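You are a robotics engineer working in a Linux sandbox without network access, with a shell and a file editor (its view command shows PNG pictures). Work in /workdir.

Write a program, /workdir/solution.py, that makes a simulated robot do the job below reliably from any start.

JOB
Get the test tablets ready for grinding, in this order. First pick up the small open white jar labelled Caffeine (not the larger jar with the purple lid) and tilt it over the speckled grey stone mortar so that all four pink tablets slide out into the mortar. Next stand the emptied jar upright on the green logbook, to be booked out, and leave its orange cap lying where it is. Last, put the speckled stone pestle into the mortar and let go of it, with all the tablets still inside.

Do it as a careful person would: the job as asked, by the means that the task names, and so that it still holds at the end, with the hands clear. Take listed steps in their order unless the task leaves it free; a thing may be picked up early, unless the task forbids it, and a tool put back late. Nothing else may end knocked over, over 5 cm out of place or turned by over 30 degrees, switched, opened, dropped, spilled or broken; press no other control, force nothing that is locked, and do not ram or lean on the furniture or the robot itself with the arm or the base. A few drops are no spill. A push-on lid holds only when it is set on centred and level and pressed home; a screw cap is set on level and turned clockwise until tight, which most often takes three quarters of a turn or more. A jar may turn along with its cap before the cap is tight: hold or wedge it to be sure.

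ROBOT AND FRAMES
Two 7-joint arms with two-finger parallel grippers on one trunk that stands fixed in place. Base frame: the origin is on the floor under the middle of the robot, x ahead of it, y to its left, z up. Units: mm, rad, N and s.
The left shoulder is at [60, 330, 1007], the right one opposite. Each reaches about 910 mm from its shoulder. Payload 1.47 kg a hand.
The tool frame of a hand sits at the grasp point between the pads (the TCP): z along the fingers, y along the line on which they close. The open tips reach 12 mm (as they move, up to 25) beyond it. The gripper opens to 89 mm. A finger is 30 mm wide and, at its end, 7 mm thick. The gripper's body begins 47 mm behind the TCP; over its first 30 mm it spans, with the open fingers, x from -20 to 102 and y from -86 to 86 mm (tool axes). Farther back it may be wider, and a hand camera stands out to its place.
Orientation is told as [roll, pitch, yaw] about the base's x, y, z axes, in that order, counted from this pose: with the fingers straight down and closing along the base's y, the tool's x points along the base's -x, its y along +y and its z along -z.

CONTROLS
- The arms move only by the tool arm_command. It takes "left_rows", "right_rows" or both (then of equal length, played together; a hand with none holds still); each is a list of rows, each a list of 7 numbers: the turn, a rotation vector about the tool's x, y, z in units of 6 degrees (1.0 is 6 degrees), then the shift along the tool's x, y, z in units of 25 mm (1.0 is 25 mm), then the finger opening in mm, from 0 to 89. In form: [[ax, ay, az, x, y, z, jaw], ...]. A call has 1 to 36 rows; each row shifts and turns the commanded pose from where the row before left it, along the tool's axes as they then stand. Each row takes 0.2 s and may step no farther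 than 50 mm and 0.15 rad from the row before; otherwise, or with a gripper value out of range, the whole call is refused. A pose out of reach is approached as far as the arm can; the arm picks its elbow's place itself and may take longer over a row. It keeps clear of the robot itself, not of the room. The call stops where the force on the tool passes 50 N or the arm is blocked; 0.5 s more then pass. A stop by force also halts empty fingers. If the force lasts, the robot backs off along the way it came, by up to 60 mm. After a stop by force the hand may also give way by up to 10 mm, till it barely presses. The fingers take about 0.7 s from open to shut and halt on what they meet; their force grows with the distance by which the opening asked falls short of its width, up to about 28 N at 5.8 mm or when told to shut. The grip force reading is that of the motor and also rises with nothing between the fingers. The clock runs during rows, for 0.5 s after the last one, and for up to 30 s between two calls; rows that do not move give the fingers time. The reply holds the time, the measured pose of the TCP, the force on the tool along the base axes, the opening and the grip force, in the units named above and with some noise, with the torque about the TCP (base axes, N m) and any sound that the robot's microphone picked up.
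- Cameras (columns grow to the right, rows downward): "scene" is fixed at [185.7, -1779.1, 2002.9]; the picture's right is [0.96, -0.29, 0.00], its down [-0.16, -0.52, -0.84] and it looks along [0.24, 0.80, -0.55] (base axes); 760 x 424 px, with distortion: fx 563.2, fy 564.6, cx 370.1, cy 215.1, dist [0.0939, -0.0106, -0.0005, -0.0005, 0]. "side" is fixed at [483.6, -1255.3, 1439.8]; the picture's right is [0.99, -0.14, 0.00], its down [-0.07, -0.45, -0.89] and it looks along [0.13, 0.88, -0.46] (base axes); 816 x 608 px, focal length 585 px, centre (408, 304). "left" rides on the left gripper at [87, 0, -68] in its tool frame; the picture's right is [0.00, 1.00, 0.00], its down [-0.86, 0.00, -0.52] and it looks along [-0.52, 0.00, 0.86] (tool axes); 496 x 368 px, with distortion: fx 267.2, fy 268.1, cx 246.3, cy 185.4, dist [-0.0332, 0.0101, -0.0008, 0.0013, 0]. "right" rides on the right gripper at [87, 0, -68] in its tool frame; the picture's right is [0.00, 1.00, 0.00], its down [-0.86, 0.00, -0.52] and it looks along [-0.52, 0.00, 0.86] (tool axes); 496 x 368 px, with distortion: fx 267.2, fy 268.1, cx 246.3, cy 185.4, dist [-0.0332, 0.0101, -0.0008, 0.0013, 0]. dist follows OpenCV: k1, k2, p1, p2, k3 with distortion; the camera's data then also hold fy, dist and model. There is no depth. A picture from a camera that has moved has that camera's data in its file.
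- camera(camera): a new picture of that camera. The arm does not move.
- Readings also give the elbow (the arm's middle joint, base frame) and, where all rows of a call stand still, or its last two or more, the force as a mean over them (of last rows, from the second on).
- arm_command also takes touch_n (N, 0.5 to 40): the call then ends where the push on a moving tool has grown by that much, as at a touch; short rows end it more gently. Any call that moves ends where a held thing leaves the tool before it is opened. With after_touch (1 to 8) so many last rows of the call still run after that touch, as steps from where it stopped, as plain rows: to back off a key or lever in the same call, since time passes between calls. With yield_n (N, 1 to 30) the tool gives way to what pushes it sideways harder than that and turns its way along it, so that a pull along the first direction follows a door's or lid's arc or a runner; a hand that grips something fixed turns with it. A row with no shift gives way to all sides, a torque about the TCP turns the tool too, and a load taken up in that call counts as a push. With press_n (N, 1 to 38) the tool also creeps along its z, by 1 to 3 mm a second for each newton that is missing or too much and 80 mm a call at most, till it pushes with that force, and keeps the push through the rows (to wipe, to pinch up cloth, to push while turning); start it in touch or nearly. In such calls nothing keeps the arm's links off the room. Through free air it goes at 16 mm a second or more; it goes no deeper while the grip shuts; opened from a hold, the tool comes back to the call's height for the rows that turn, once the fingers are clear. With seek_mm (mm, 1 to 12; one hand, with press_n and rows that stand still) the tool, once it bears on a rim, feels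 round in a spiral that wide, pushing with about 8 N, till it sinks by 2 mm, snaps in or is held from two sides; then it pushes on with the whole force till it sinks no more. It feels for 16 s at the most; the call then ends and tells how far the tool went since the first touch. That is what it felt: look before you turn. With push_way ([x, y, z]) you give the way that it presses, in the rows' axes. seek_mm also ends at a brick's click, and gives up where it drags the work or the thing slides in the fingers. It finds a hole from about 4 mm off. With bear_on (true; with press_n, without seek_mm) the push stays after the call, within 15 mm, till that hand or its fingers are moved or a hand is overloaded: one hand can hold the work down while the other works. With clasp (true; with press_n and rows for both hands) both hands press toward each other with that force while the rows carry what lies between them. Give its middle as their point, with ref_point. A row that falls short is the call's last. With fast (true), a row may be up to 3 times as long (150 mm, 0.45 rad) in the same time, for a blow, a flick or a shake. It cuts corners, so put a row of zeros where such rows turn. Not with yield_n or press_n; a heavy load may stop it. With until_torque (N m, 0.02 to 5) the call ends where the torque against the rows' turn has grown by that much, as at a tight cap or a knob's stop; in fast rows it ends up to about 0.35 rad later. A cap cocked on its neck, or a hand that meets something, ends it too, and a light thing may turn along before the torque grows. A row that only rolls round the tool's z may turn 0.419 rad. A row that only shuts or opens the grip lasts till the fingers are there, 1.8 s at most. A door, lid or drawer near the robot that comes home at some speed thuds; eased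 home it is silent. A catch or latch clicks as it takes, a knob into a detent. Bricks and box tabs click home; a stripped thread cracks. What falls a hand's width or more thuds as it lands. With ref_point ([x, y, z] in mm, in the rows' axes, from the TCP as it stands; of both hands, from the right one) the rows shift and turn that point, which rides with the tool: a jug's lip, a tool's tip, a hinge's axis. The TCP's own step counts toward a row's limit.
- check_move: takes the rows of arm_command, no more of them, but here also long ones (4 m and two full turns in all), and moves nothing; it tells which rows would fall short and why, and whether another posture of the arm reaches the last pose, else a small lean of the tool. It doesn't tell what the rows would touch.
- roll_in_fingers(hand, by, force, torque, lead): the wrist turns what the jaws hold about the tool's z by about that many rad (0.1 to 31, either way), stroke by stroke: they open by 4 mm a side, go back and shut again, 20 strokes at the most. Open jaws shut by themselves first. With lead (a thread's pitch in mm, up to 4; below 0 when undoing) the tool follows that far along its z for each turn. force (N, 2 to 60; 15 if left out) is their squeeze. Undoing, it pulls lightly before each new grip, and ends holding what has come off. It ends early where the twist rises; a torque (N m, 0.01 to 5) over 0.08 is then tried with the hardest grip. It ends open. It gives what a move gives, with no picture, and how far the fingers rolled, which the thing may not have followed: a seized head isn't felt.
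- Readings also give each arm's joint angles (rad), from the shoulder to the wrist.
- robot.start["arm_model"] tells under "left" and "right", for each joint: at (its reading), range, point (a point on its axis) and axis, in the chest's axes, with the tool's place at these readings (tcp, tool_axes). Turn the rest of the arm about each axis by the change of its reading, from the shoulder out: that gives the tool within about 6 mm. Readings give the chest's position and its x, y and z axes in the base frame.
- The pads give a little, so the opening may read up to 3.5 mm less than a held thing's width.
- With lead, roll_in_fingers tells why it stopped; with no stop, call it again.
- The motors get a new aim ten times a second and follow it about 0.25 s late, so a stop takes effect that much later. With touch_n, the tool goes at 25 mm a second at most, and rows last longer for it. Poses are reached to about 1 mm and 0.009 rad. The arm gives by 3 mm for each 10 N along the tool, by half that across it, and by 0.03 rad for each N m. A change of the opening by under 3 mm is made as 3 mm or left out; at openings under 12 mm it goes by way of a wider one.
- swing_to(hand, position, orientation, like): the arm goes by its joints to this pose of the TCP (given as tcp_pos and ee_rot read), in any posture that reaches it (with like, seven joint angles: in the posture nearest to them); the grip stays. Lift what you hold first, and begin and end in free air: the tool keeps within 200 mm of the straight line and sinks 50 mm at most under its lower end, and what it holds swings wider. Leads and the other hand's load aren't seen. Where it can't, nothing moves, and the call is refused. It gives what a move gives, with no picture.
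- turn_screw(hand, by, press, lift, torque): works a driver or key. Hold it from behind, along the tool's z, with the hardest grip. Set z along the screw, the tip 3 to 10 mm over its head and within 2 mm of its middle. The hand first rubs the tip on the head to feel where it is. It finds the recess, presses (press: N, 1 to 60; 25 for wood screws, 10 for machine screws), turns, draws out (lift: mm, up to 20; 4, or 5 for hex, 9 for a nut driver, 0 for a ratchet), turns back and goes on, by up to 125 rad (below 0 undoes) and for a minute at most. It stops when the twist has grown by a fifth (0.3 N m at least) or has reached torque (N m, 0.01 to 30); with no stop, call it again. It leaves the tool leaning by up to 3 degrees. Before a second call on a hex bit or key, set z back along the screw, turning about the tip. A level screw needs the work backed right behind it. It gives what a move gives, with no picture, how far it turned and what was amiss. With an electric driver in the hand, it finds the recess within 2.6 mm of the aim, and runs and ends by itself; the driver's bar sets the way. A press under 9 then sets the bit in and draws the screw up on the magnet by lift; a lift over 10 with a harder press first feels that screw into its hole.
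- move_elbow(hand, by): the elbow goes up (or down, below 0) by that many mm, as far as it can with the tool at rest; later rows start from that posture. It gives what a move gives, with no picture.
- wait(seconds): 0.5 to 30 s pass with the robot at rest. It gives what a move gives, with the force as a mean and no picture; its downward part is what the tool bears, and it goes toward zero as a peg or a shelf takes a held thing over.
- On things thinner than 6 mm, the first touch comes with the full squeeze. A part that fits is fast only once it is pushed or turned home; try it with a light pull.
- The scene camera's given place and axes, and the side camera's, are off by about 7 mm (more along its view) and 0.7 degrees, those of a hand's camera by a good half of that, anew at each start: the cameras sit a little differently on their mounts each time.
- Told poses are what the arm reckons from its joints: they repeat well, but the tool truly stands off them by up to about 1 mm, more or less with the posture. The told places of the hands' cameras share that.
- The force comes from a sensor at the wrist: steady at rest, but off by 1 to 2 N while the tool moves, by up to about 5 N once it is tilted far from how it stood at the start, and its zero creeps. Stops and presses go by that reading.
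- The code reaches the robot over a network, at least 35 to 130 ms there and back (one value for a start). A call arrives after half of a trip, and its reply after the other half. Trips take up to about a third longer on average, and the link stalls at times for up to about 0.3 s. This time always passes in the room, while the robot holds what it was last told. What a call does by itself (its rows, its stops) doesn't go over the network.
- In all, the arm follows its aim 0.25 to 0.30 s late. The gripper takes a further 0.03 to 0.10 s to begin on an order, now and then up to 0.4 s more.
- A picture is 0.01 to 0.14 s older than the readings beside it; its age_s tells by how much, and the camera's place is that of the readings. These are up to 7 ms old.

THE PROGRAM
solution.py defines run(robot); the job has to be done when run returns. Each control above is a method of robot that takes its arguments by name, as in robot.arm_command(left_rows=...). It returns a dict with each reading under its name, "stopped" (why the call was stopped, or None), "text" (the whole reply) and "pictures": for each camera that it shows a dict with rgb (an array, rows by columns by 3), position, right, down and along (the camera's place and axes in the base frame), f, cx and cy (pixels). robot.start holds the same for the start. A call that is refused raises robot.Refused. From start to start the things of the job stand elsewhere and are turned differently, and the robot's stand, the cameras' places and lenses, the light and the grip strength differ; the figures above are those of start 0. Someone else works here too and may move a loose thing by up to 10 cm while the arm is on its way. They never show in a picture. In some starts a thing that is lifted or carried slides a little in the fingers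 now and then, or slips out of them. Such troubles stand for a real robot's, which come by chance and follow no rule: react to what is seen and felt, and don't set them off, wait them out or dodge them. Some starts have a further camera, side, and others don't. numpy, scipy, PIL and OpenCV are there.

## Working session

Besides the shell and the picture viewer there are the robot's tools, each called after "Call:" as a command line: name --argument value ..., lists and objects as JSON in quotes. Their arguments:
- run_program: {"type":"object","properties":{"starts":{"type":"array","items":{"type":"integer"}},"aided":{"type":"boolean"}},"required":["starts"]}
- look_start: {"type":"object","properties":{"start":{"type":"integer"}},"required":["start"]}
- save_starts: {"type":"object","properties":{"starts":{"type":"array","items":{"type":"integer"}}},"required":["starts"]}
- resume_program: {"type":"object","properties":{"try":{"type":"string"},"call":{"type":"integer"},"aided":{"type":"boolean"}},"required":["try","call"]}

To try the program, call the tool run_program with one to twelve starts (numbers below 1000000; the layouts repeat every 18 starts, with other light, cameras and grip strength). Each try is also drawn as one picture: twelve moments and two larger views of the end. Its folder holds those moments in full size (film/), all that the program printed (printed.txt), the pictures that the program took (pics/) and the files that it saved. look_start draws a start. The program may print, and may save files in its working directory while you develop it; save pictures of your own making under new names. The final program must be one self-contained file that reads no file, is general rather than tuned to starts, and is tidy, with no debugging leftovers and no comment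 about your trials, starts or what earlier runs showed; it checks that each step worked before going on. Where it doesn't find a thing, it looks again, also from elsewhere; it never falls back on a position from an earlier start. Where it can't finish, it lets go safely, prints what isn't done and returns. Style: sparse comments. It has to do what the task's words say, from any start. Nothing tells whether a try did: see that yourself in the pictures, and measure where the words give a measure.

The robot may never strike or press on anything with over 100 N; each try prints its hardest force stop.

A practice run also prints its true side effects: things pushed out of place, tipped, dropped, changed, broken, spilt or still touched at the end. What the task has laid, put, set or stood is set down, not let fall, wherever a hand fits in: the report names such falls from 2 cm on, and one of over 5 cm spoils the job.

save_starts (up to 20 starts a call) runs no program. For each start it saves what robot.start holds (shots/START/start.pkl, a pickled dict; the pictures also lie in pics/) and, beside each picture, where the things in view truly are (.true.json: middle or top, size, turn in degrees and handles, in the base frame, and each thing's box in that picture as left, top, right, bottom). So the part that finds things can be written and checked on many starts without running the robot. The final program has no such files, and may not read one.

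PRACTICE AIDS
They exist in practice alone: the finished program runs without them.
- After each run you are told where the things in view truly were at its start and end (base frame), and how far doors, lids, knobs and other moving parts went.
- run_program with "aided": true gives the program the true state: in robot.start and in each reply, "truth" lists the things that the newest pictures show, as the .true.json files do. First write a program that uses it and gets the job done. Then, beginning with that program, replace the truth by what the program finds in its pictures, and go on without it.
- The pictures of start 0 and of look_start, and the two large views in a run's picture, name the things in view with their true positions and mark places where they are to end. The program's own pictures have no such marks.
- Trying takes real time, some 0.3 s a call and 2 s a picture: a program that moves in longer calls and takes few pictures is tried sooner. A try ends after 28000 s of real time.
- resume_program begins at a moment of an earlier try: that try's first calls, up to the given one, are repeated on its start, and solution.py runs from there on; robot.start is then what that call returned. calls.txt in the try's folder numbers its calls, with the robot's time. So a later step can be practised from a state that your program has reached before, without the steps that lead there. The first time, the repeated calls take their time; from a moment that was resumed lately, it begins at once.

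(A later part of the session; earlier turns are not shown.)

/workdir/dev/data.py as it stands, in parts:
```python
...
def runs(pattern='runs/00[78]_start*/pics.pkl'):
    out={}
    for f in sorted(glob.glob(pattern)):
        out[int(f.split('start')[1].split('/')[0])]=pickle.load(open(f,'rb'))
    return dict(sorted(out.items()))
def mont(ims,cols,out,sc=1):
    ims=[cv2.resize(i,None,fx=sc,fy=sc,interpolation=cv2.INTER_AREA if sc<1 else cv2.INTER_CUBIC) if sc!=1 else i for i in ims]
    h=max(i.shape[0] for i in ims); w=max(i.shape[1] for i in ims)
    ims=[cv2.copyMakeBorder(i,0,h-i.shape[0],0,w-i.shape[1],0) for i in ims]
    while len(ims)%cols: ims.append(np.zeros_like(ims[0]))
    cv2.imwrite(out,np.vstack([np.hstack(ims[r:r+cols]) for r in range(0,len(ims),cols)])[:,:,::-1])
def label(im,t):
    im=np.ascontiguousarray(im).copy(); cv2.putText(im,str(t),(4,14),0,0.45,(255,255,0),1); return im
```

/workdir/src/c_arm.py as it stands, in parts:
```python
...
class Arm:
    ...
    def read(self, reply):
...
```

```bash
cd /workdir && cat dev/trace.py dev/load.py dev/data.py && echo ---- && cat runs/009_start0/log.txt | cut -c1-220
```

```text
# ---- dev tracing ----
import pickle, time as _time, inspect as _inspect, traceback as _tb
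np.set_printoptions(precision=2, suppress=True, linewidth=250)
_LOG = open('log.txt', 'w'); _PICS = []; _TRUTH = [[]]; _T = [0]
def log(*a): print(f'{_T[0]:6.1f}', *a, file=_LOG, flush=True)
def _where():
    return '/'.join(f.function for f in _inspect.stack(0)[::-1] if f.function in dir(Job) and not f.function.startswith('_') and f.function not in ('picture','look'))
def _fmt(x):
    if isinstance(x, Solid): return f'S({x.middle.round(0)} {x.axis.round(2)})'
    if isinstance(x, (tuple, list)) and len(x) < 5: return '(' + ' '.join(_fmt(i) for i in x) + ')'
    if isinstance(x, (float, np.floating)): return f'{x:.2f}'
    if isinstance(x, np.ndarray) and x.size < 8: return str(x)
    if isinstance(x, (str, int, bool, np.bool_, type(None))): return str(x)
    if isinstance(x, Arm): return x.hand
    return '.'
def _wrap(cls, name, extra=None):
    f = getattr(cls, name)
    def g(self, *a, **k):
        t0 = _time.process_time()
        r = f(self, *a, **k)
        log(name, *map(_fmt, a), '->', _fmt(r), extra(self, *a) if extra else '', f'[{_time.process_time()-t0:.1f}s]')
        return r
    setattr(cls, name, g)
def _true(n):
    n = {'jar': 'tablet jar'}.get(n, n)
    return ' '.join(f"TRUE {t['centre']} {t['tilt']}" for t in _TRUTH[0] if t['name'] == n)
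def _grip(job, arm, view):
    h = arm.held(); n = 'jar' if h.profile is JAR else 'pestle'
    return f"along {-arm.load.origin @ arm.load.axis:.0f} pitch {np.degrees(np.arcsin(-arm.load.axis[2])):.0f} rise {np.degrees(np.arcsin(h.axis[2])):.0f} mid {h.middle.round()} err {arm.lens_error.round()} {_true(n)}"
_wrap(Job, 'measure_grip', _grip); _wrap(Job, 'drift', lambda j, a, n, *r: (_fmt(j.scene.things.get(n)) + _true(n)))
_wrap(Job, 'line_up'); _wrap(Job, 'inspect'); _wrap(Job, 'carry'); _wrap(Job, 'let_go')
_wrap(Job, 'survey', lambda j, *a: ' '.join(f'{n} {_fmt(t)}' for n, t in j.scene.things.items()) + f' edge {j.scene.edge} book {None if j.scene.book is None else j.scene.book.mean(0)}')
_wrap(Scene, 'find_book', lambda s, *a: None if s.book is None else s.book.mean(0)); _wrap(Arm, 'reaches')
_fit = View.fit
def _fit2(self, *a, **k):
    r = _fit(self, *a, **k)
    if 'survey' not in _where(): log('   fit', f'{r[1]:.2f}')
    return r
View.fit = _fit2
_rate = Arm.rate
def _rate2(self, *a):
    r = _rate(self, *a); log('   rate', len(r), 'finite', np.isfinite(r).sum(), 'min', r.min().round(1)); return r
Arm.rate = _rate2
class _Robot:
    def __init__(self, robot): self.r = robot; self.start = robot.start; self.Refused = robot.Refused; self.n = 0; self.last = robot.start
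    def __getattr__(self, name):
        def call(**k):
            self.n += 1
            try: r = getattr(self.r, name)(**k)
            except self.r.Refused as e: log('REFUSED', name, str(e)[:200]); raise
            _T[0] = r.get('time', _T[0])
            if name == 'camera':
                h = k['camera']; _TRUTH[0] = r.get('truth', []); L = self.last
                axes = Rotation.from_euler("xyz", L[f"{h}_ee_rot"]).as_matrix() @ FINGERS_DOWN
                _PICS.append((_where(), h, pose(L[h + '_tcp_pos'], axes), L[h + '_finger_gap'], r['pictures'][h], _TRUTH[0]))
                log(f'#{self.n} pic', len(_PICS) - 1, h, _where())
            elif name != 'check_move':
                self.last = r; h = k.get('hand') or ('left' if 'left_rows' in k else 'right')
                more = [l[:110] for l in r['text'].split('\n') if not l.startswith(('left_', 'right_', 'chest', 'time', 'stopped', 'truth')) and 'joints allow' not in l]
                log(f'#{self.n}', name, h, len(k.get(h + '_rows', [])), np.round(r[h + '_tcp_pos']), np.round(r[h + '_joint angles'], 1), 'gap', r[h + '_finger_gap'], 'F', r[h + '_contact_force'], (r['stopped'] or '')[:80], *more)
            elif 'fall short' in r['text']: log('check', r['text'][:250])
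            return r
        return call
_run = run
def run(robot):
    try: _run(_Robot(robot))
    except Exception: print(_tb.format_exc()[-900:])
    finally: pickle.dump(_PICS, open('pics.pkl', 'wb'))
import sys; sys.path.insert(0,'/workdir/dev')
for f in ('a_geometry','b_vision'): exec(compile(open(f'/workdir/src/{f}.py').read(),f,'exec'))
from data import *
import time
np.set_printoptions(precision=2,suppress=True,linewidth=200)
def true(tr,n):
    for t in tr:
        if t['name']==n: return t
def tsolid(t):
    c=np.array(t['centre']); n=t['name']
    if n=='tablet jar': return Solid(JAR,c-36*UP)
    if n=='mortar': return Solid(MORTAR,c-45*UP)
    ax=unit(np.array(t['handles'][0])-c); return resting(PESTLE,c,azimuth_of(ax))
def mk(p,load=None):
    v=View(p[4]); b=[placed(p[2],finger_points(p[3])*s) for s in (1,MIRROR)]
    if load: b.append(load.moved(p[2]).surface())
    return v.without(*b)
def draw(v,solids,gain=0.35):
    im=np.repeat(np.clip(60*np.exp(v.light*0.8),0,255).astype(np.uint8)[...,None],3,2)
    im[v.hidden,2]=120
    im[v.colour(*PINK),0]=255
    im=cv2.resize(im,None,fx=2,fy=2,interpolation=cv2.INTER_CUBIC)
    for s,col in zip(solids,((0,255,0),(255,0,0),(255,255,0))*3):
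        p,n=v.edges(s)
        for q in v.project(p): cv2.circle(im,tuple(np.round(q*2+0.5).astype(int).tolist()),1,col,-1)
    return im
import pickle, glob, numpy as np, cv2
def runs(pattern='runs/00[78]_start*/pics.pkl'):
    out={}
    for f in sorted(glob.glob(pattern)):
        out[int(f.split('start')[1].split('/')[0])]=pickle.load(open(f,'rb'))
    return dict(sorted(out.items()))
def mont(ims,cols,out,sc=1):
    ims=[cv2.resize(i,None,fx=sc,fy=sc,interpolation=cv2.INTER_AREA if sc<1 else cv2.INTER_CUBIC) if sc!=1 else i for i in ims]
    h=max(i.shape[0] for i in ims); w=max(i.shape[1] for i in ims)
    ims=[cv2.copyMakeBorder(i,0,h-i.shape[0],0,w-i.shape[1],0) for i in ims]
    while len(ims)%cols: ims.append(np.zeros_like(ims[0]))
    cv2.imwrite(out,np.vstack([np.hstack(ims[r:r+cols]) for r in range(0,len(ims),cols)])[:,:,::-1])
def label(im,t):
    im=np.ascontiguousarray(im).copy(); cv2.putText(im,str(t),(4,14),0,0.45,(255,255,0),1); return im
----
   0.9 #1 arm_command left 1 [ 382.   84. 1202.] [ 0.6 -0.1  0.   1.5  0.   1.8 -2.5] gap 89.0 F [0.0, 0.1, 0.0] 
   1.7 #2 arm_command right 1 [ 339. -197. 1246.] [ 1.3 -0.5 -0.5  1.6 -0.3  2.  -2.4] gap 89.0 F [0.0, 0.1, 0.0] 
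   5.4 #3 swing_to right 0 [ 563. -300. 1181.] [ 0.1 -0.4 -0.   2.2 -0.1  0.6  0.1] gap 89.0 F [0.1, 0.8, -0.1] 
   5.4 #4 pic 0 right survey
   8.9 #5 swing_to left 0 [ 563.  400. 1181.] [-0.2 -0.4  0.   2.2  0.2  0.7 -0.3] gap 89.0 F [-0.2, -0.4, -0.2] 
   8.9 #6 pic 1 left survey
  11.2 #7 swing_to left 0 [ 563.  170. 1180.] [ 0.5 -0.3 -0.1  2.1 -0.5  0.7  0.6] gap 89.0 F [-0.4, -0.4, -0.9] 
  11.2 #8 pic 2 left survey
  13.6 #9 swing_to left 0 [ 433.  450. 1181.] [-0.5 -0.8  0.   2.4  0.4  0.9 -0.6] gap 89.0 F [-0.7, -0.2, -0.2] 
  15.6 #10 swing_to right 0 [ 563. -561. 1181.] [-0.6 -0.2  0.1  1.9  0.5  0.8 -0.8] gap 89.0 F [0.1, 0.6, -0.3] 
  15.6 #11 pic 3 right survey
  18.6 #12 swing_to right 0 [ 563.  -40. 1181.] [ 0.8 -0.1 -0.1  1.8 -0.6  0.9  0.9] gap 89.0 F [-0.2, 0.8, 0.0] 
  18.6 #13 pic 4 right survey
  18.6 find_book . 0.60 -> True [ 630. -668.  863.] [2.7s]
  18.6 survey jar mortar -> None big jar S([ 852. -224.  892.] [0. 0. 1.]) cap S([ 772. -344.  858.] [0. 0. 1.]) mortar S([718. -51. 895.] [0. 0. 1.]) jar S([ 595. -284.  886.] [0. 0. 1.]) pestle S([636. 364. 867.] [-0.9
  28.6 #14 arm_command right 1 [ 563.  -40. 1181.] [ 0.8 -0.1 -0.1  1.8 -0.6  0.9  0.9] gap 73.9 F [0.1, 0.7, -0.3] 
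  28.6    rate 180 finite 177 min 0.6
  31.4 #15 swing_to right 0 [ 515. -291. 1109.] [ 0.1 -0.6 -0.   2.8 -0.1 -0.1  0.1] gap 73.9 F [0.2, 1.0, -0.1] 
  31.4 reaches . -> True  [0.0s]
  32.7 #17 arm_command right 3 [ 533. -289. 1040.] [ 0.1 -0.4  0.   2.8 -0.  -0.4  0. ] gap 73.9 F [0.3, 0.9, 0.0] 
  32.7 line_up right jar -> (0.45 0.09)  [0.6s]
  32.7 #18 pic 5 right pour_tablets/pick_up/reach_round/drift
  32.7    fit 0.75
  32.7 drift right jar -> 1.68 S([ 594. -284.  886.] [0. 0. 1.])TRUE [595.0, -288.0, 886.0] 0 [0.2s]
  34.4 #19 arm_command right 4 [ 549. -288.  930.] [ 0.   0.1  0.   2.8  0.  -0.9 -0. ] gap 73.9 F [0.2, 0.7, -0.1] 
  34.4 #20 pic 6 right pour_tablets/pick_up/reach_round/drift
  34.4    fit 0.71
  34.4 drift right jar 0.35 -> 0.00 S([ 594. -284.  886.] [0. 0. 1.])TRUE [595.0, -288.0, 886.0] 0 [0.2s]
  37.8 #21 arm_command right 2 [ 594. -284.  886.] [ 0.   0.4  0.   2.6 -0.  -1.  -0. ] gap 73.9 F [0.1, 0.8, 0.0] 
  37.8 #22 pic 7 right pour_tablets/pick_up/reach_round/drift
  37.8    fit 0.57
  37.8 drift right jar 0.30 -> 2.19 S([ 593. -286.  886.] [0. 0. 1.])TRUE [595.0, -288.0, 886.0] 0 [0.2s]
  39.7 #23 arm_command right 1 [ 594. -284.  886.] [ 0.   0.4  0.   2.6 -0.  -1.  -0. ] gap 52.8 F [0.0, 0.8, 0.0] 
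  39.7 #24 pic 8 right pour_tablets/pick_up
  39.7    fit 0.65
  41.0 #25 arm_command right 2 [ 595. -284.  911.] [ 0.   0.3  0.   2.6 -0.  -0.9 -0. ] gap 52.8 F [0.3, 0.8, -0.7] 
  41.0 #26 pic 9 right pour_tablets/pick_up
  41.0    fit 0.67
  41.0 measure_grip right . -> None along 36 pitch 25 rise 88 mid [ 594. -284.  911.] err [-2.  3.  2.] TRUE [596.0, -284.0, 911.0] 0 [0.4s]
  41.0    rate 75 finite 35 min 0.5
  41.0 reaches . -> True  [0.0s]
  47.5 #28 arm_command right 24 [620. -86. 999.] [ 0.3  0.2  0.2  2.4  0.3 -0.6 -0.2] gap 52.8 F [0.2, 0.5, -0.3] 
  47.5 carry right [718.  -50.5 962. ] 1.57 -> None  [0.5s]
  47.5 #29 pic 10 right pour_tablets/pour
  47.5    fit 0.65
  47.5 measure_grip right . -> None along 37 pitch 24 rise 89 mid [619. -86. 998.] err [-2.  3.  2.] TRUE [621.0, -85.0, 998.0] 2 [0.6s]
  47.5 #30 pic 11 right pour_tablets/pour/find_again/drift
  47.5    fit 0.93
  47.5 drift right mortar -> 3.35 S([717. -54. 895.] [0. 0. 1.])TRUE [718.0, -57.0, 895.0] 0 [0.2s]
  47.5    rate 108 finite 35 min 6.6
  47.5 reaches . -> True  [0.0s]
  47.5 #32 pic 12 right pour_tablets/pour/drift
  47.5    fit 0.94
  47.5 drift right mortar -> 0.75 S([716. -54. 895.] [0. 0. 1.])TRUE [718.0, -57.0, 895.0] 0 [0.2s]
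  56.6 #33 arm_command right 26 [ 734.  -81. 1000.] [ 1.   0.6 -0.7  1.9  0.3 -0.3 -1.7] gap 52.8 F [0.0, 0.9, -0.2] 
  63.1 #34 arm_command right 29 [703. -55. 992.] [ 1.4  1.1 -1.2  2.   0.3 -0.7 -2.3] gap 52.8 F [0.0, 0.7, -0.3] 
  64.5 #35 wait right 0 [703. -55. 992.] [ 1.4  1.1 -1.2  2.   0.3 -0.7 -2.3] gap 52.8 F [0.2, 0.9, -0.4] 
  72.5 #36 arm_command right 36 [722. -84. 999.] [ 0.9  0.5 -0.4  1.9  0.6 -0.4 -1. ] gap 52.8 F [0.1, 0.9, -0.4] 
  74.9 #37 arm_command right 9 [713. -53. 989.] [ 0.7  0.6 -0.1  1.8  0.9 -0.5 -0.6] gap 52.8 F [0.5, 0.9, -0.4] 
  76.6 #38 arm_command right 4 [ 609.  -69. 1003.] [ 1.8  0.6 -1.5  2.   0.8  0.6 -0.2] gap 52.8 F [0.5, 0.7, -0.2] 
  76.6 #39 pic 13 right pour_tablets/inspect
  76.6    fit 0.59
  76.6 measure_grip right . -> None along 37 pitch 26 rise 60 mid [ 609.  -68. 1002.] err [-2.  3.  2.] TRUE [610.0, -68.0, 1002.0] 30 [0.7s]
  76.6 inspect right -> (0 4)  [0.8s]
  76.6    rate 90 finite 59 min 1.5
  76.6 reaches . -> True  [0.0s]
  85.6 #41 arm_command right 34 [ 630. -668.  916.] [ 0.7  1.3 -1.3  1.9  1.2  0.1  0.2] gap 52.8 F [-0.4, 0.8, -0.4] 
  85.6 carry right [ 630. -668.  877.] 1.57 -> None  [0.6s]
  85.6 #42 pic 14 right stand_jar
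  85.6    fit 0.64
  85.6 measure_grip right . -> None along 37 pitch 26 rise 90 mid [ 629. -669.  915.] err [-2.  3.  2.] TRUE [630.0, -669.0, 916.0] 0 [0.3s]
  85.6 find_book (.) 0.12 -> True [ 632. -672.  863.] [2.5s]
  90.3 #43 arm_command right 7 [ 630. -668.  899.] [ 0.7  1.3 -1.2  1.9  1.2  0.1  0.3] gap 52.8 F [-0.5, 0.9, 0.3] stopped in row 6 (right hand): the force on the tool changed by as much as was a
  91.3 #44 arm_command right 1 [ 630. -668.  899.] [ 0.7  1.3 -1.2  1.9  1.2  0.1  0.3] gap 69.4 F [-0.6, 0.9, -0.1] 
  93.6 #45 arm_command right 8 [ 599. -594. 1109.] [ 1.1  1.2 -1.8  2.   0.9  0.5  0.3] gap 69.4 F [-0.7, 1.0, -0.5] 
  93.6 let_go right 863.00 8 -> S([ 629. -669.  899.] [-0.  0.  1.])  [0.0s]
  93.6 #46 pic 15 right stand_jar
  93.6    fit 0.76
  93.6 find_book (.) 0.40 -> True [ 634. -672.  863.] [2.5s]
  99.9 #47 swing_to right 0 [ 433. -450. 1181.] [-0.5 -0.8  0.   2.4  0.4  0.9 -0.6] gap 69.4 F [0.1, 0.7, -0.3] 
 101.1 #48 arm_command left 1 [ 433.  450. 1181.] [-0.5 -0.8  0.   2.4  0.4  0.9 -0.6] gap 51.8 F [-0.6, -0.3, -0.5] 
 101.1    rate 90 finite 18 min 2.0
 104.8 #49 swing_to left 0 [ 573.  344. 1116.] [ 0.1 -0.3 -0.1  2.1 -0.3  0.8 -2.9] gap 51.8 F [-0.5, 0.1, -0.7] 
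 104.8 reaches . -> True  [0.0s]
 106.0 #51 arm_command left 2 [ 583.  348. 1066.] [ 0.1 -0.2 -0.1  2.2 -0.4  0.6 -2.8] gap 51.8 F [-0.8, -0.3, 0.0] 
 106.0 line_up left pestle -> (0.52 -0.14)  [0.4s]
 106.0 #52 pic 16 left put_pestle/pick_up/reach_round/drift
 106.0    fit 0.85
 106.0 drift left pestle -> 2.99 S([636. 361. 867.] [-0.99 -0.1  -0.04])TRUE [632.0, 362.0, 869.0] 0 [0.2s]
 107.6 #53 arm_command left 4 [593. 347. 947.] [ 0.1 -0.  -0.1  2.4 -0.6  0.3 -2.6] gap 51.8 F [-0.9, -0.5, -0.6] 
 107.6 #54 pic 17 left put_pestle/pick_up/reach_round/drift
 107.6    fit 0.77
 107.6 drift left pestle 0.35 -> 1.12 S([633. 361. 867.] [-0.99 -0.1  -0.04])TRUE [632.0, 362.0, 869.0] 0 [0.4s]
 111.5 #55 arm_command left 2 [619. 358. 883.] [ 0.1  0.2 -0.1  2.3 -0.8  0.2 -2.4] gap 51.8 F [-0.5, -0.1, -0.5] 
 111.5 #56 pic 18 left put_pestle/pick_up/reach_round/drift
 111.5    fit 0.30
 111.5    fit 0.28
 111.5    fit 0.39
 111.5    fit 0.17
 111.5    fit 0.34
 111.5    fit 0.31
 111.5    fit 0.25
 111.5    fit 0.22
 111.5    fit 0.27
 111.5    fit 0.24
 111.5 drift left pestle 0.30 -> inf NoneTRUE [632.0, 362.0, 869.0] 0 [3.7s]
 117.6 #57 arm_command left 9 [ 573.  342. 1117.] [ 0.1 -0.3 -0.1  2.1 -0.3  0.8 -2.9] gap 51.8 F [-0.4, -0.4, -0.6] 
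 118.8 #58 arm_command left 1 [ 573.  342. 1118.] [ 0.1 -0.3 -0.1  2.1 -0.3  0.8 -2.9] gap 89.0 F [-0.3, -0.3, -0.5] 
 120.1 #59 arm_command right 1 [ 433. -450. 1181.] [-0.5 -0.8  0.   2.4  0.4  0.9 -0.6] gap 88.3 F [-0.1, 0.9, -0.2] 
 121.9 #60 swing_to right 0 [ 563. -300. 1181.] [ 0.1 -0.4 -0.   2.2 -0.1  0.6  0.1] gap 88.3 F [0.1, 0.6, -0.2] 
 121.9 #61 pic 19 right survey
 125.8 #62 swing_to left 0 [ 563.  400. 1182.] [-0.2 -0.4  0.1  2.1  0.2  0.7 -0.3] gap 89.0 F [-0.7, -0.3, 0.2] 
 125.8 #63 pic 20 left survey
 127.8 #64 swing_to left 0 [ 563.  170. 1181.] [ 0.5 -0.3 -0.1  2.  -0.4  0.7  0.6] gap 89.0 F [-0.6, -0.2, -0.5] 
 127.8 #65 pic 21 left survey
 130.2 #66 swing_to left 0 [ 433.  450. 1181.] [-0.5 -0.8  0.   2.4  0.4  0.9 -0.6] gap 89.0 F [-0.3, -0.4, -0.5] 
 132.3 #67 swing_to right 0 [ 562. -560. 1181.] [-0.6 -0.2  0.1  1.9  0.5  0.8 -0.8] gap 88.3 F [0.1, 0.9, -0.1] 
 132.3 #68 pic 22 right survey
 135.4 #69 swing_to right 0 [ 562.  -39. 1181.] [ 0.7 -0.1 -0.1  1.8 -0.6  0.9  0.9] gap 88.3 F [-0.1, 0.5, -0.3] 
 135.4 #70 pic 23 right survey
 135.4 find_book . 0.60 -> True [ 630. -668.  863.] [2.3s]
 135.4 survey pestle mortar -> None big jar S([ 852. -224.  892.] [0. 0. 1.]) cap S([ 770. -344.  858.] [0. 0. 1.]) mortar S([718. -52. 895.] [0. 0. 1.]) jar S([ 630. -666.  899.] [0. 0. 1.]) pestle S([634. 362. 867.] [-
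 146.5 #71 swing_to right 0 [ 433. -450. 1181.] [-0.5 -0.8  0.   2.4  0.4  0.9 -0.6] gap 88.3 F [0.1, 0.7, -0.2] 
 147.7 #72 arm_command left 1 [ 433.  450. 1181.] [-0.5 -0.8  0.   2.4  0.4  0.9 -0.6] gap 51.8 F [-0.4, -0.1, -0.5] 
 147.7    rate 90 finite 18 min 1.9
 151.4 #73 swing_to left 0 [ 571.  342. 1116.] [ 0.1 -0.3 -0.1  2.1 -0.3  0.8 -2.9] gap 51.8 F [-0.5, -0.3, -0.4] 
 151.4 reaches . -> True  [0.0s]
 152.6 #75 arm_command left 2 [ 580.  346. 1066.] [ 0.1 -0.2 -0.1  2.2 -0.4  0.6 -2.8] gap 51.8 F [0.0, 0.0, -0.2] 
 152.6 line_up left pestle -> (0.52 -0.14)  [0.4s]
 152.6 #76 pic 24 left put_pestle/pick_up/reach_round/drift
 152.6    fit 0.87
 152.6 drift left pestle -> 1.99 S([634. 360. 867.] [-0.99 -0.1  -0.04])TRUE [632.0, 362.0, 869.0] 0 [0.2s]
 154.3 #77 arm_command left 4 [592. 347. 948.] [ 0.1 -0.  -0.1  2.4 -0.6  0.3 -2.6] gap 51.8 F [-0.5, -0.4, -0.2] 
 154.3 #78 pic 25 left put_pestle/pick_up/reach_round/drift
 154.3    fit 0.77
 154.3 drift left pestle 0.35 -> 1.91 S([628. 360. 867.] [-0.99 -0.1  -0.04])TRUE [632.0, 362.0, 869.0] 0 [0.3s]
 158.1 #79 arm_command left 2 [617. 355. 883.] [ 0.1  0.2 -0.2  2.3 -0.8  0.2 -2.4] gap 51.8 F [-0.3, -0.3, -0.3] 
 158.1 #80 pic 26 left put_pestle/pick_up/reach_round/drift
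 158.1    fit 0.38
 158.1 drift left pestle 0.30 -> 7.16 S([629. 357. 867.] [-1.   -0.05 -0.04])TRUE [632.0, 362.0, 869.0] 0 [0.3s]
 160.3 #81 arm_command left 1 [617. 356. 884.] [ 0.1  0.2 -0.2  2.3 -0.8  0.2 -2.4] gap 27.2 F [-0.5, 1.6, 1.2] 
 160.3 #82 pic 27 left put_pestle/pick_up
 160.3    fit 0.60
 161.6 #83 arm_command left 2 [617. 355. 907.] [ 0.   0.1 -0.1  2.3 -0.7  0.2 -2.5] gap 27.2 F [-0.4, -0.5, -3.4] 
 161.6 #84 pic 28 left put_pestle/pick_up
 161.6    fit 0.55
 161.6 measure_grip left . -> None along 73 pitch 30 rise -2 mid [634. 360. 890.] err [-1.  1. -1.] TRUE [633.0, 360.0, 893.0] 0 [0.2s]
 161.6    rate 185 finite 0 min inf
 161.6    rate 185 finite 30 min 0.2
 161.6 reaches . -> True  [0.0s]
 168.5 #86 arm_command left 22 [625. 336. 909.] [ 0.1  0.1 -0.1  2.3 -0.7  0.2 -2.4] gap 27.2 F [-0.4, -0.2, -3.8] 
 168.5 carry left [698.   345.76 895.  ] -0.04 -> None  [0.8s]
 170.7 #87 arm_command left 9 [626. 338. 884.] [ 0.1  0.2 -0.1  2.3 -0.8  0.2 -2.3] gap 27.2 F [0.0, -0.2, -2.4] stopped in row 8 (left hand): the force on the tool changed by as much as was as
 171.8 #88 arm_command left 1 [625. 336. 884.] [ 0.1  0.2 -0.1  2.3 -0.8  0.2 -2.3] gap 44.8 F [-0.4, -0.1, -0.6] 
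 174.2 #89 arm_command left 9 [ 578.  321. 1116.] [ 0.2 -0.3 -0.1  2.1 -0.3  0.8 -2.8] gap 44.8 F [0.0, -0.3, -0.8] 
 174.2 let_go left 850.00 25 -> S([643. 342. 867.] [-0.99 -0.1  -0.05])  [0.0s]
 175.4 #90 arm_command left 1 [ 578.  321. 1117.] [ 0.2 -0.3 -0.1  2.1 -0.3  0.8 -2.8] gap 88.3 F [-0.3, -0.4, -0.6] 
 176.3 #91 arm_command right 1 [ 433. -450. 1181.] [-0.5 -0.8  0.   2.4  0.4  0.9 -0.6] gap 88.3 F [-0.2, 0.8, 0.1] 
 178.7 #92 swing_to right 0 [ 562. -301. 1180.] [ 0.1 -0.4 -0.   2.2 -0.1  0.6  0.1] gap 88.3 F [-0.2, 0.6, 0.0] 
 178.7 #93 pic 29 right survey
 182.5 #94 swing_to left 0 [ 562.  400. 1181.] [-0.2 -0.4  0.   2.2  0.2  0.7 -0.3] gap 88.3 F [-0.6, -0.5, -0.3] 
 182.5 #95 pic 30 left survey
 184.6 #96 swing_to left 0 [ 563.  170. 1181.] [ 0.5 -0.3 -0.1  2.1 -0.4  0.7  0.6] gap 88.3 F [-0.1, 0.0, -0.3] 
 184.6 #97 pic 31 left survey
 187.0 #98 swing_to left 0 [ 433.  450. 1180.] [-0.5 -0.8  0.   2.4  0.4  0.9 -0.6] gap 88.3 F [-0.4, -0.3, -0.6] 
 189.7 #99 swing_to right 0 [ 563. -559. 1180.] [-0.6 -0.2  0.1  1.9  0.5  0.8 -0.8] gap 88.3 F [-0.1, 0.7, 0.0] 
 189.7 #100 pic 32 right survey
 193.4 #101 swing_to right 0 [ 563.  -40. 1181.] [ 0.7 -0.1 -0.1  1.8 -0.6  0.9  0.9] gap 88.3 F [0.1, 1.0, 0.0] 
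 193.4 #102 pic 33 right survey
 193.4 find_book . 0.60 -> True [ 630. -668.  863.] [2.6s]
 193.4 survey pestle mortar -> None big jar S([ 852. -224.  892.] [0. 0. 1.]) cap S([ 772. -344.  858.] [0. 0. 1.]) mortar S([718. -50. 895.] [0. 0. 1.]) jar S([ 630. -666.  899.] [0. 0. 1.]) pestle S([644. 342. 867.] [-
 206.5 #103 swing_to right 0 [ 433. -450. 1181.] [-0.5 -0.8  0.   2.4  0.4  0.9 -0.6] gap 88.3 F [-0.1, 0.8, 0.1] 
 207.7 #104 arm_command left 1 [ 433.  450. 1181.] [-0.5 -0.8  0.   2.4  0.4  0.9 -0.6] gap 51.5 F [0.1, -0.2, -0.5] 
 207.7    rate 90 finite 21 min 1.8
 211.8 #105 swing_to left 0 [ 616.  338. 1120.] [-0.1  0.1  0.1  1.5 -0.   1.3 -3. ] gap 51.5 F [-0.2, -0.2, -0.3] 
 211.8 reaches . -> True  [0.0s]
 212.9 #107 arm_command left 2 [ 620.  340. 1070.] [-0.1  0.1  0.1  1.7 -0.   1.1 -3. ] gap 51.5 F [-0.3, -0.3, -0.1] 
 212.9 line_up left pestle -> (0.17 0.00)  [0.4s]
 212.9 #108 pic 34 left put_pestle/pick_up/reach_round/drift
 212.9    fit 0.85
 212.9 drift left pestle -> 1.99 S([644. 340. 867.] [-0.99 -0.1  -0.04])TRUE [641.0, 341.0, 869.0] 0 [0.3s]
 214.8 #109 arm_command left 4 [624. 338. 952.] [-0.1  0.2  0.1  1.9 -0.   0.8 -3. ] gap 51.5 F [0.0, -0.5, 0.0] 
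 214.8 #110 pic 35 left put_pestle/pick_up/reach_round/drift
 214.8    fit 0.82
 214.8 drift left pestle 0.35 -> 0.96 S([641. 340. 867.] [-0.99 -0.1  -0.04])TRUE [641.0, 341.0, 869.0] 0 [0.3s]
 218.8 #111 arm_command left 3 [635. 339. 878.] [-0.1  0.3  0.1  2.  -0.1  0.6 -3. ] gap 51.5 F [-0.3, -0.1, -0.3] 
 218.8 #112 pic 36 left put_pestle/pick_up/reach_round/drift
 218.8    fit 0.63
 218.8 drift left pestle 0.30 -> 0.32 S([642. 340. 867.] [-0.99 -0.1  -0.04])TRUE [641.0, 341.0, 869.0] 0 [0.3s]
 220.9 #113 arm_command left 1 [635. 339. 878.] [-0.1  0.3  0.1  2.  -0.1  0.6 -3. ] gap 28.8 F [-0.1, 0.0, -0.3] 
 220.9 #114 pic 37 left put_pestle/pick_up
 220.9    fit 0.62
 222.2 #115 arm_command left 2 [635. 339. 902.] [-0.1  0.3  0.1  2.  -0.1  0.7 -3. ] gap 28.8 F [0.0, -0.1, -3.5] 
 222.2 #116 pic 38 left put_pestle/pick_up
 222.2    fit 0.70
 222.2 measure_grip left . -> None along 64 pitch 12 rise -0 mid [644. 340. 890.] err [-2.  1. -0.] TRUE [642.0, 340.0, 894.0] 1 [0.2s]
 222.2    rate 185 finite 18 min 5.6
 222.2 reaches . -> True  [0.0s]
 228.8 #118 arm_command left 24 [ 722.  -61. 1052.] [ 0.3  0.6  0.2  1.2  0.7  0.7 -1.2] gap 28.8 F [-0.2, 0.0, -3.5] 
 228.8 carry left [718.  -50.5 990. ] 1.08 -> None  [0.7s]
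 228.8 #119 pic 39 left put_pestle
 228.8    fit 0.60
 228.8 measure_grip left . -> None along 65 pitch 14 rise 64 mid [ 725.  -69. 1037.] err [-2.  1. -0.] TRUE [724.0, -64.0, 1041.0] 62 [0.2s]
 234.2 #120 arm_command left 22 [723. -61. 955.] [ 0.2  0.7  0.3  1.3  0.8  0.6 -1.4] gap 28.8 F [-0.2, 0.0, -2.5] stopped in row 22 (left hand): the force on the tool changed by as much as was a
 235.2 #121 arm_command left 1 [723. -61. 955.] [ 0.2  0.7  0.3  1.3  0.8  0.6 -1.4] gap 46.1 F [-0.2, -0.1, -0.3] 
 237.4 #122 arm_command left 7 [ 698.    4. 1135.] [ 0.2  0.4  0.2  1.3  0.7  0.9 -1.2] gap 46.1 F [-0.2, -0.2, -0.2] 
 237.4 let_go left 874.00 28 -> S([726. -69. 940.] [ 0.16 -0.41  0.9 ])  [0.0s]
 237.4 #123 pic 40 left put_pestle
 239.9 #124 swing_to left 0 [ 432.  451. 1181.] [-0.5 -0.8  0.   2.4  0.4  0.9 -0.6] gap 46.1 F [-0.7, -0.5, -0.4] 
```

```bash
cd /workdir && cat runs/009_start16/log.txt | cut -c1-220; ls runs/009_start0 runs/009_start0/film; nproc
```

```text
   0.9 #1 arm_command left 1 [ 307.   91. 1248.] [ 0.7 -0.3  0.1  1.5  0.   1.9 -2.4] gap 88.8 F [-0.1, 0.0, -0.1] 
   1.7 #2 arm_command right 1 [ 323. -221. 1253.] [ 1.3 -0.5 -0.5  1.6 -0.3  2.  -2.4] gap 88.8 F [-0.2, -0.2, 0.2] 
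   5.3 #3 swing_to right 0 [ 563. -301. 1181.] [ 0.1 -0.4 -0.   2.2 -0.1  0.6  0.1] gap 88.8 F [0.1, -0.9, -0.4] 
   5.3 #4 pic 0 right survey
   8.7 #5 swing_to left 0 [ 562.  400. 1181.] [-0.2 -0.4  0.   2.2  0.2  0.7 -0.3] gap 88.8 F [0.6, 0.9, -0.8] 
   8.7 #6 pic 1 left survey
  10.7 #7 swing_to left 0 [ 563.  170. 1181.] [ 0.5 -0.3 -0.1  2.1 -0.4  0.7  0.6] gap 88.8 F [0.8, 0.3, -0.7] 
  10.7 #8 pic 2 left survey
  13.0 #9 swing_to left 0 [ 433.  450. 1181.] [-0.5 -0.8  0.   2.4  0.4  0.9 -0.6] gap 88.8 F [0.5, 0.8, -0.6] 
  14.9 #10 swing_to right 0 [ 562. -560. 1181.] [-0.6 -0.2  0.1  1.9  0.5  0.8 -0.8] gap 88.8 F [0.4, -0.7, -0.2] 
  14.9 #11 pic 3 right survey
  17.7 #12 swing_to right 0 [ 563.  -40. 1181.] [ 0.8 -0.1 -0.1  1.8 -0.6  0.9  0.9] gap 88.8 F [0.4, -1.3, -0.6] 
  17.7 #13 pic 4 right survey
  17.7 find_book . 0.60 -> True [ 632. -438.  863.] [2.9s]
  17.7 survey jar mortar -> None big jar S([ 852. -198.  892.] [0. 0. 1.]) cap S([ 772. -316.  858.] [0. 0. 1.]) mortar S([660. -15. 895.] [0. 0. 1.]) jar S([826. -92. 886.] [0. 0. 1.]) pestle S([672. 192. 867.] [ 0.99  
  29.5 #14 arm_command right 1 [ 563.  -40. 1181.] [ 0.8 -0.1 -0.1  1.8 -0.6  0.9  0.9] gap 74.1 F [0.2, -1.0, -0.5] 
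  29.5    rate 138 finite 26 min 2.3
  32.9 #15 swing_to right 0 [ 774.  -89. 1116.] [ 0.5  0.6 -0.1  1.  -0.2  1.   0.5] gap 74.1 F [0.0, -0.7, -0.5] 
  32.9 reaches . -> True  [0.0s]
  34.1 #17 arm_command right 2 [ 786.  -91. 1066.] [ 0.5  0.7 -0.2  1.1 -0.2  0.9  0.5] gap 74.1 F [-0.2, -0.5, -1.0] 
  34.1 line_up right jar -> (0.96 -0.05)  [0.9s]
  34.1 #18 pic 5 right pour_tablets/pick_up/reach_round/drift
  34.1    fit 0.75
  34.1 drift right jar -> 1.06 S([827. -93. 886.] [0. 0. 1.])TRUE [826.0, -95.0, 886.0] 0 [0.2s]
  35.7 #19 arm_command right 4 [797. -91. 953.] [ 0.5  0.7 -0.2  1.3 -0.2  0.6  0.6] gap 74.1 F [-0.1, -0.7, 0.2] 
  35.7 #20 pic 6 right pour_tablets/pick_up/reach_round/drift
  35.7    fit 0.62
  35.7 drift right jar 0.35 -> 0.75 S([827. -92. 886.] [0. 0. 1.])TRUE [826.0, -95.0, 886.0] 0 [0.2s]
  40.2 #21 arm_command right 3 [828. -93. 883.] [ 0.4  0.9 -0.2  1.1 -0.2  0.5  0.6] gap 74.1 F [0.1, -0.3, -0.3] 
  40.2 #22 pic 7 right pour_tablets/pick_up/reach_round/drift
  40.2    fit 0.59
  40.2 drift right jar 0.30 -> 0.00 S([827. -92. 886.] [0. 0. 1.])TRUE [826.0, -95.0, 886.0] 0 [0.1s]
  42.1 #23 arm_command right 1 [828. -93. 884.] [ 0.4  0.9 -0.2  1.1 -0.2  0.5  0.6] gap 51.7 F [-0.1, -0.6, -0.3] 
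  42.1 #24 pic 8 right pour_tablets/pick_up
  42.1    fit 0.59
  43.4 #25 arm_command right 2 [828. -93. 909.] [ 0.4  0.9 -0.2  1.1 -0.2  0.6  0.6] gap 51.7 F [0.0, -0.4, -0.5] 
  43.4 #26 pic 9 right pour_tablets/pick_up
  43.4    fit 0.61
  43.4 measure_grip right . -> None along 34 pitch 56 rise 89 mid [827. -93. 911.] err [-0.  2.  1.] TRUE [826.0, -94.0, 912.0] 0 [0.2s]
  43.4    rate 75 finite 65 min 1.1
  43.4 reaches . -> True  [0.0s]
  49.1 #28 arm_command right 22 [ 659. -214.  908.] [ 0.7  0.3 -0.5  2.1 -0.5  0.3  1. ] gap 51.7 F [0.0, -0.7, -1.1] 
  49.1 carry right [ 658.   -212.88  875.  ] 1.57 -> None  [0.4s]
  51.1 #29 arm_command right 8 [ 660. -215.  884.] [ 0.7  0.4 -0.5  2.1 -0.5  0.3  1. ] gap 51.7 F [0.2, -0.8, -0.3] stopped in row 7 (right hand): the force on the tool changed by as much as was a
  52.1 #30 arm_command right 1 [ 660. -215.  884.] [ 0.7  0.4 -0.5  2.1 -0.5  0.3  1. ] gap 68.7 F [0.1, -0.7, -0.5] 
  54.5 #31 arm_command right 9 [ 612. -200. 1117.] [ 0.8 -0.1 -0.4  1.9 -0.5  0.9  0.9] gap 68.7 F [0.3, -0.8, -0.5] 
  54.5 let_go right 850.00 25 -> S([ 659. -214.  886.] [-0. -0.  1.])  [0.0s]
  55.3 #32 arm_command left 1 [ 433.  450. 1181.] [-0.5 -0.8  0.   2.4  0.4  0.9 -0.6] gap 88.8 F [0.6, 0.7, -0.5] 
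  56.3 #33 arm_command right 1 [ 612. -200. 1117.] [ 0.8 -0.1 -0.5  1.9 -0.5  0.9  0.9] gap 88.8 F [0.0, -0.7, -0.3] 
  57.9 #34 swing_to right 0 [ 563. -300. 1181.] [ 0.1 -0.4 -0.   2.2 -0.1  0.6  0.1] gap 88.8 F [0.0, -0.9, -0.9] 
  57.9 #35 pic 10 right survey
  59.3 #36 swing_to left 0 [ 563.  400. 1181.] [-0.2 -0.4  0.   2.1  0.2  0.7 -0.3] gap 88.8 F [0.8, 0.8, -0.4] 
  59.3 #37 pic 11 left survey
  61.2 #38 swing_to left 0 [ 563.  169. 1180.] [ 0.5 -0.3 -0.1  2.1 -0.4  0.7  0.6] gap 88.8 F [0.6, 0.6, -0.9] 
  61.2 #39 pic 12 left survey
  63.6 #40 swing_to left 0 [ 432.  450. 1181.] [-0.5 -0.8  0.   2.4  0.4  0.9 -0.6] gap 88.8 F [0.8, 0.6, -0.4] 
  65.4 #41 swing_to right 0 [ 563. -560. 1182.] [-0.6 -0.2  0.1  1.9  0.5  0.8 -0.8] gap 88.8 F [0.0, -0.5, -0.6] 
  65.4 #42 pic 13 right survey
  68.3 #43 swing_to right 0 [ 563.  -40. 1181.] [ 0.8 -0.1 -0.1  1.8 -0.6  0.9  0.9] gap 88.8 F [-0.3, -0.5, -0.9] 
  68.3 #44 pic 14 right survey
  68.3 find_book . 0.60 -> True [ 632. -438.  863.] [2.4s]
  68.3 survey jar mortar -> None big jar S([ 850. -198.  892.] [0. 0. 1.]) cap S([ 770. -316.  858.] [0. 0. 1.]) mortar S([660. -15. 895.] [0. 0. 1.]) jar S([ 658. -212.  886.] [0. 0. 1.]) pestle S([674. 194. 867.] [ 0.9
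  77.8 #45 arm_command right 1 [ 563.  -40. 1181.] [ 0.8 -0.1 -0.1  1.8 -0.6  0.9  0.9] gap 73.6 F [0.2, -0.6, -0.7] 
  77.8    rate 180 finite 176 min 0.6
  81.0 #46 swing_to right 0 [ 579. -227. 1109.] [ 0.2 -0.3  0.   2.6 -0.1 -0.2  0.1] gap 73.6 F [0.0, -0.3, -0.6] 
  81.0 reaches . -> True  [0.0s]
  82.3 #48 arm_command right 3 [ 596. -225. 1040.] [ 0.1 -0.1  0.1  2.6 -0.  -0.5  0. ] gap 73.6 F [-0.2, -0.8, -0.6] 
  82.3 line_up right jar -> (0.45 0.19)  [1.1s]
  82.3 #49 pic 15 right pour_tablets/pick_up/reach_round/drift
  82.3    fit 0.73
  82.3 drift right jar -> 0.75 S([ 657. -212.  886.] [0. 0. 1.])TRUE [658.0, -214.0, 886.0] 0 [0.1s]
  83.9 #50 arm_command right 4 [ 613. -221.  931.] [ 0.2  0.3 -0.   2.6 -0.  -0.8  0. ] gap 73.6 F [0.0, -1.1, -0.8] 
  83.9 #51 pic 16 right pour_tablets/pick_up/reach_round/drift
  83.9    fit 0.71
  83.9 drift right jar 0.35 -> 0.75 S([ 657. -211.  886.] [0. 0. 1.])TRUE [658.0, -214.0, 886.0] 0 [0.2s]
  87.2 #52 arm_command right 2 [ 657. -212.  886.] [ 0.2  0.5 -0.   2.4  0.  -0.8  0. ] gap 73.6 F [-0.1, -1.0, -0.6] 
  87.2 #53 pic 17 right pour_tablets/pick_up/reach_round/drift
  87.2    fit 0.62
  87.2 drift right jar 0.30 -> 0.38 S([ 657. -211.  886.] [0. 0. 1.])TRUE [658.0, -214.0, 886.0] 0 [0.2s]
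  89.0 #54 arm_command right 1 [ 657. -212.  886.] [ 0.2  0.5 -0.   2.4  0.  -0.8  0. ] gap 52.4 F [0.0, -1.0, -0.5] 
  89.0 #55 pic 18 right pour_tablets/pick_up
  89.0    fit 0.65
  90.3 #56 arm_command right 2 [ 657. -212.  911.] [ 0.2  0.4 -0.   2.4  0.  -0.8  0. ] gap 52.4 F [0.2, -0.9, -1.1] 
  90.3 #57 pic 19 right pour_tablets/pick_up
  90.3    fit 0.67
  90.3 measure_grip right . -> None along 36 pitch 24 rise 88 mid [ 657. -212.  910.] err [-1.  2.  0.] TRUE [658.0, -213.0, 911.0] 0 [0.5s]
  90.3    rate 75 finite 35 min 0.6
  90.3 reaches . -> True  [0.0s]
  96.4 #59 arm_command right 22 [ 626. -114.  998.] [-0.1  0.7  0.1  1.5 -1.8 -1.1  1.1] gap 52.4 F [0.2, -0.3, -0.2] 
  96.4 carry right [660.  -14.5 962. ] 1.57 -> None  [0.6s]
  96.4 #60 pic 20 right pour_tablets/pour
  96.4    fit 0.63
  96.4 measure_grip right . -> None along 36 pitch 26 rise 88 mid [ 626. -115.  998.] err [-1.  2.  0.] TRUE [627.0, -115.0, 998.0] 2 [0.4s]
  96.4 #61 pic 21 right pour_tablets/pour/find_again/drift
  96.4    fit 0.92
  96.4 drift right mortar -> 4.04 S([656. -16. 895.] [0. 0. 1.])TRUE [659.0, -17.0, 895.0] 0 [0.1s]
  96.4    rate 108 finite 24 min 7.2
  96.4 reaches . -> True  [0.0s]
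  96.4 #63 pic 22 right pour_tablets/pour/drift
  96.4    fit 0.92
  96.4 drift right mortar -> 0.00 S([656. -16. 895.] [0. 0. 1.])TRUE [659.0, -17.0, 895.0] 0 [0.1s]
 105.1 #64 arm_command right 26 [ 687.  -28. 1000.] [ 0.3  0.5 -0.1  1.7 -1.3 -0.5 -0.8] gap 52.4 F [0.3, -0.5, -0.4] 
 112.9 #65 arm_command right 36 [649. -24. 992.] [ 0.6  0.7 -0.4  2.  -0.5 -1.2 -2.7] gap 52.4 F [0.4, -0.6, -0.6] 
 113.7 #66 arm_command right 1 [646. -26. 991.] [ 0.6  0.7 -0.4  2.  -0.5 -1.2 -2.7] gap 52.4 F [-0.1, -0.9, -1.3] 
 115.0 #67 wait right 0 [646. -25. 992.] [ 0.6  0.7 -0.4  2.  -0.5 -1.2 -2.7] gap 52.4 F [0.3, -1.0, -0.8] 
 122.8 #68 arm_command right 36 [680. -38. 999.] [ 0.1  0.5  0.1  1.9 -1.1 -0.5 -0. ] gap 52.4 F [0.1, -0.7, -0.4] 
 125.2 #69 arm_command right 9 [655. -17. 990.] [ 0.1  0.5  0.2  2.  -0.8 -0.5  0.4] gap 52.4 F [0.3, -0.6, -0.5] 
 127.1 #70 arm_command right 4 [ 578.  -89. 1002.] [-1.1  0.7  1.6  2.1 -0.9  0.6  0.2] gap 52.4 F [0.8, -0.7, 0.6] 
 127.1 #71 pic 23 right pour_tablets/inspect
 127.1    fit 0.53
 127.1    fit 0.55
 127.1 measure_grip right . -> None along 37 pitch 27 rise 61 mid [ 579.  -88. 1001.] err [-1.  2.  0.] TRUE [579.0, -89.0, 1002.0] 30 [1.1s]
 127.1 inspect right -> (0 4)  [1.2s]
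 127.1    rate 95 finite 70 min 1.0
 127.1 reaches . -> True  [0.0s]
 134.3 #73 arm_command right 23 [ 631. -437.  914.] [-1.7  1.2  1.3  2.2 -1.2  0.  -0.3] gap 51.2 F [0.3, -1.1, -0.9] 
 134.3 carry right [ 632. -438.  877.] 1.57 -> None  [0.7s]
 134.3 #74 pic 24 right stand_jar
 134.3    fit 0.62
 134.3 measure_grip right . -> None along 36 pitch 24 rise 87 mid [ 631. -438.  914.] err [-1.  2.  0.] TRUE [632.0, -439.0, 914.0] 1 [0.6s]
 134.3 find_book (.) 0.12 -> True [ 626. -440.  863.] [2.7s]
 139.3 #75 arm_command right 6 [ 632. -438.  900.] [-1.6  1.2  1.2  2.2 -1.2 -0.  -0.3] gap 51.2 F [0.7, -0.6, 0.6] stopped in row 5 (right hand): the force on the tool changed by as much as was a
 140.3 #76 arm_command right 1 [ 632. -438.  900.] [-1.6  1.2  1.2  2.2 -1.2 -0.  -0.3] gap 68.5 F [0.4, -0.7, -0.2] 
 142.5 #77 arm_command right 8 [ 560. -474. 1109.] [-2.   1.3  1.9  2.3 -0.8  0.6 -0.3] gap 68.5 F [0.4, -1.0, -0.4] 
 142.5 let_go right 863.00 8 -> S([ 631. -439.  900.] [0.04 0.02 1.  ])  [0.0s]
 142.5 #78 pic 25 right stand_jar
 142.5    fit 0.76
 142.5 find_book (.) 0.40 -> True [ 630. -440.  863.] [2.7s]
 149.9 #79 swing_to right 0 [ 433. -450. 1181.] [-0.5 -0.8  0.   2.4  0.4  0.9 -0.6] gap 68.5 F [0.0, -1.0, -0.2] 
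 151.1 #80 arm_command left 1 [ 432.  450. 1181.] [-0.5 -0.8  0.   2.4  0.4  0.9 -0.6] gap 51.9 F [0.5, 0.3, -0.4] 
 151.1    rate 90 finite 27 min 0.8
 154.0 #81 swing_to left 0 [ 667.  193. 1120.] [ 0.2  0.5 -0.   1.  -0.   1.6  0.3] gap 51.9 F [0.1, 0.5, -0.3] 
 154.0 reaches . -> True  [0.0s]
 155.2 #83 arm_command left 2 [ 669.  194. 1070.] [ 0.2  0.4 -0.   1.2 -0.   1.4  0.3] gap 51.9 F [0.1, 0.5, -0.2] 
 155.2 line_up left pestle -> (-0.17 0.00)  [0.3s]
 155.2 #84 pic 26 left put_pestle/pick_up/reach_round/drift
 155.2    fit 0.73
 155.2 drift left pestle -> 0.95 S([673. 193. 867.] [ 0.99  0.1  -0.04])TRUE [671.0, 189.0, 869.0] 0 [0.3s]
 156.9 #85 arm_command left 4 [671. 193. 950.] [ 0.2  0.5 -0.   1.5 -0.   1.1  0.4] gap 51.9 F [0.5, 0.6, 0.0] 
 156.9 #86 pic 27 left put_pestle/pick_up/reach_round/drift
 156.9    fit 0.81
 156.9 drift left pestle 0.35 -> 1.12 S([671. 192. 867.] [ 0.99  0.11 -0.04])TRUE [671.0, 189.0, 869.0] 0 [0.3s]
 160.7 #87 arm_command left 3 [678. 193. 878.] [ 0.2  0.5 -0.   1.6 -0.1  0.9  0.4] gap 51.9 F [0.1, 0.1, -0.3] 
 160.7 #88 pic 28 left put_pestle/pick_up/reach_round/drift
 160.7    fit 0.74
 160.7 drift left pestle 0.30 -> 0.57 S([669. 192. 867.] [ 0.99  0.11 -0.04])TRUE [671.0, 189.0, 869.0] 0 [0.2s]
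 162.2 #89 arm_command left 1 [678. 193. 878.] [ 0.2  0.5 -0.   1.6 -0.1  0.9  0.4] gap 27.6 F [0.2, -1.1, 0.7] 
 162.2 #90 pic 29 left put_pestle/pick_up
 162.2    fit 0.60
 163.4 #91 arm_command left 2 [678. 194. 903.] [ 0.2  0.5 -0.   1.6 -0.1  0.9  0.4] gap 27.6 F [0.1, 0.3, -3.4] 
 163.4 #92 pic 30 left put_pestle/pick_up
 163.4    fit 0.58
 163.4 measure_grip left . -> None along 61 pitch -9 rise -1 mid [673. 193. 891.] err [-0.  4.  6.] TRUE [671.0, 194.0, 894.0] 1 [0.3s]
 163.4    rate 185 finite 59 min 1.7
 163.4 reaches . -> True  [0.0s]
 169.7 #94 arm_command left 22 [ 663.  -10. 1050.] [ 1.1  0.7 -0.4  1.3 -1.1  1.2  1.9] gap 26.7 F [1.6, 0.4, -3.3] 
 169.7 carry left [656.25 -16.   990.  ] 1.08 -> None  [0.8s]
 169.7 #95 pic 31 left put_pestle
 169.7    fit 0.49
 169.7    fit 0.50
 169.7 measure_grip left . -> None along 62 pitch -14 rise 57 mid [ 668.   -8. 1039.] err [-0.  4.  6.] TRUE [667.0, -7.0, 1036.0] 64 [0.5s]
 174.7 #96 arm_command left 23 [663. -10. 963.] [ 1.1  0.8 -0.4  1.4 -1.1  1.1  2. ] gap 26.7 F [1.3, 0.4, -1.9] stopped in row 19 (left hand): the force on the tool changed by as much as was a
 175.7 #97 arm_command left 1 [663. -10. 964.] [ 1.1  0.8 -0.4  1.4 -1.1  1.1  2. ] gap 43.3 F [1.2, 0.2, 0.0] 
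 177.9 #98 arm_command left 7 [ 594.  -62. 1117.] [ 1.2  0.6 -0.4  1.2 -1.   1.4  1.8] gap 43.3 F [1.4, 0.4, -0.1] 
 177.9 let_go left 874.00 28 -> S([668.  -8. 952.] [0.44 0.32 0.84])  [0.0s]
 177.9 #99 pic 32 left put_pestle
 181.4 #100 swing_to left 0 [ 433.  450. 1181.] [-0.5 -0.8  0.   2.4  0.4  0.9 -0.6] gap 43.3 F [0.7, 0.3, -0.8] 
runs/009_start0:
calls.txt
film
film.png
log.txt
pics
pics.pkl
printed.txt
solution.py

runs/009_start0/film:
00_0s.png
01_19s.png
02_34s.png
03_57s.png
04_72s.png
05_91s.png
06_106s.png
07_126s.png
08_146s.png
09_174s.png
10_206s.png
11_240s.png
2
```

```bash
cd /workdir && cat > dev/s1.py <<'E'
exec(open('dev/load.py').read())
R=runs('runs/009_start*/pics.pkl')
g=lambda im:(255*(im/255.)**0.6).astype(np.uint8)
ims=[label(g(R[0][i][4]['rgb']),i) for i in (17,18,27,36,38,39,40,13)]+[label(g(R[16][i][4]['rgb']),i) for i in (28,31,32,23)]
mont(ims,4,'v/a.png',0.9)
E
python3 dev/s1.py
```

```text
(no output)
```

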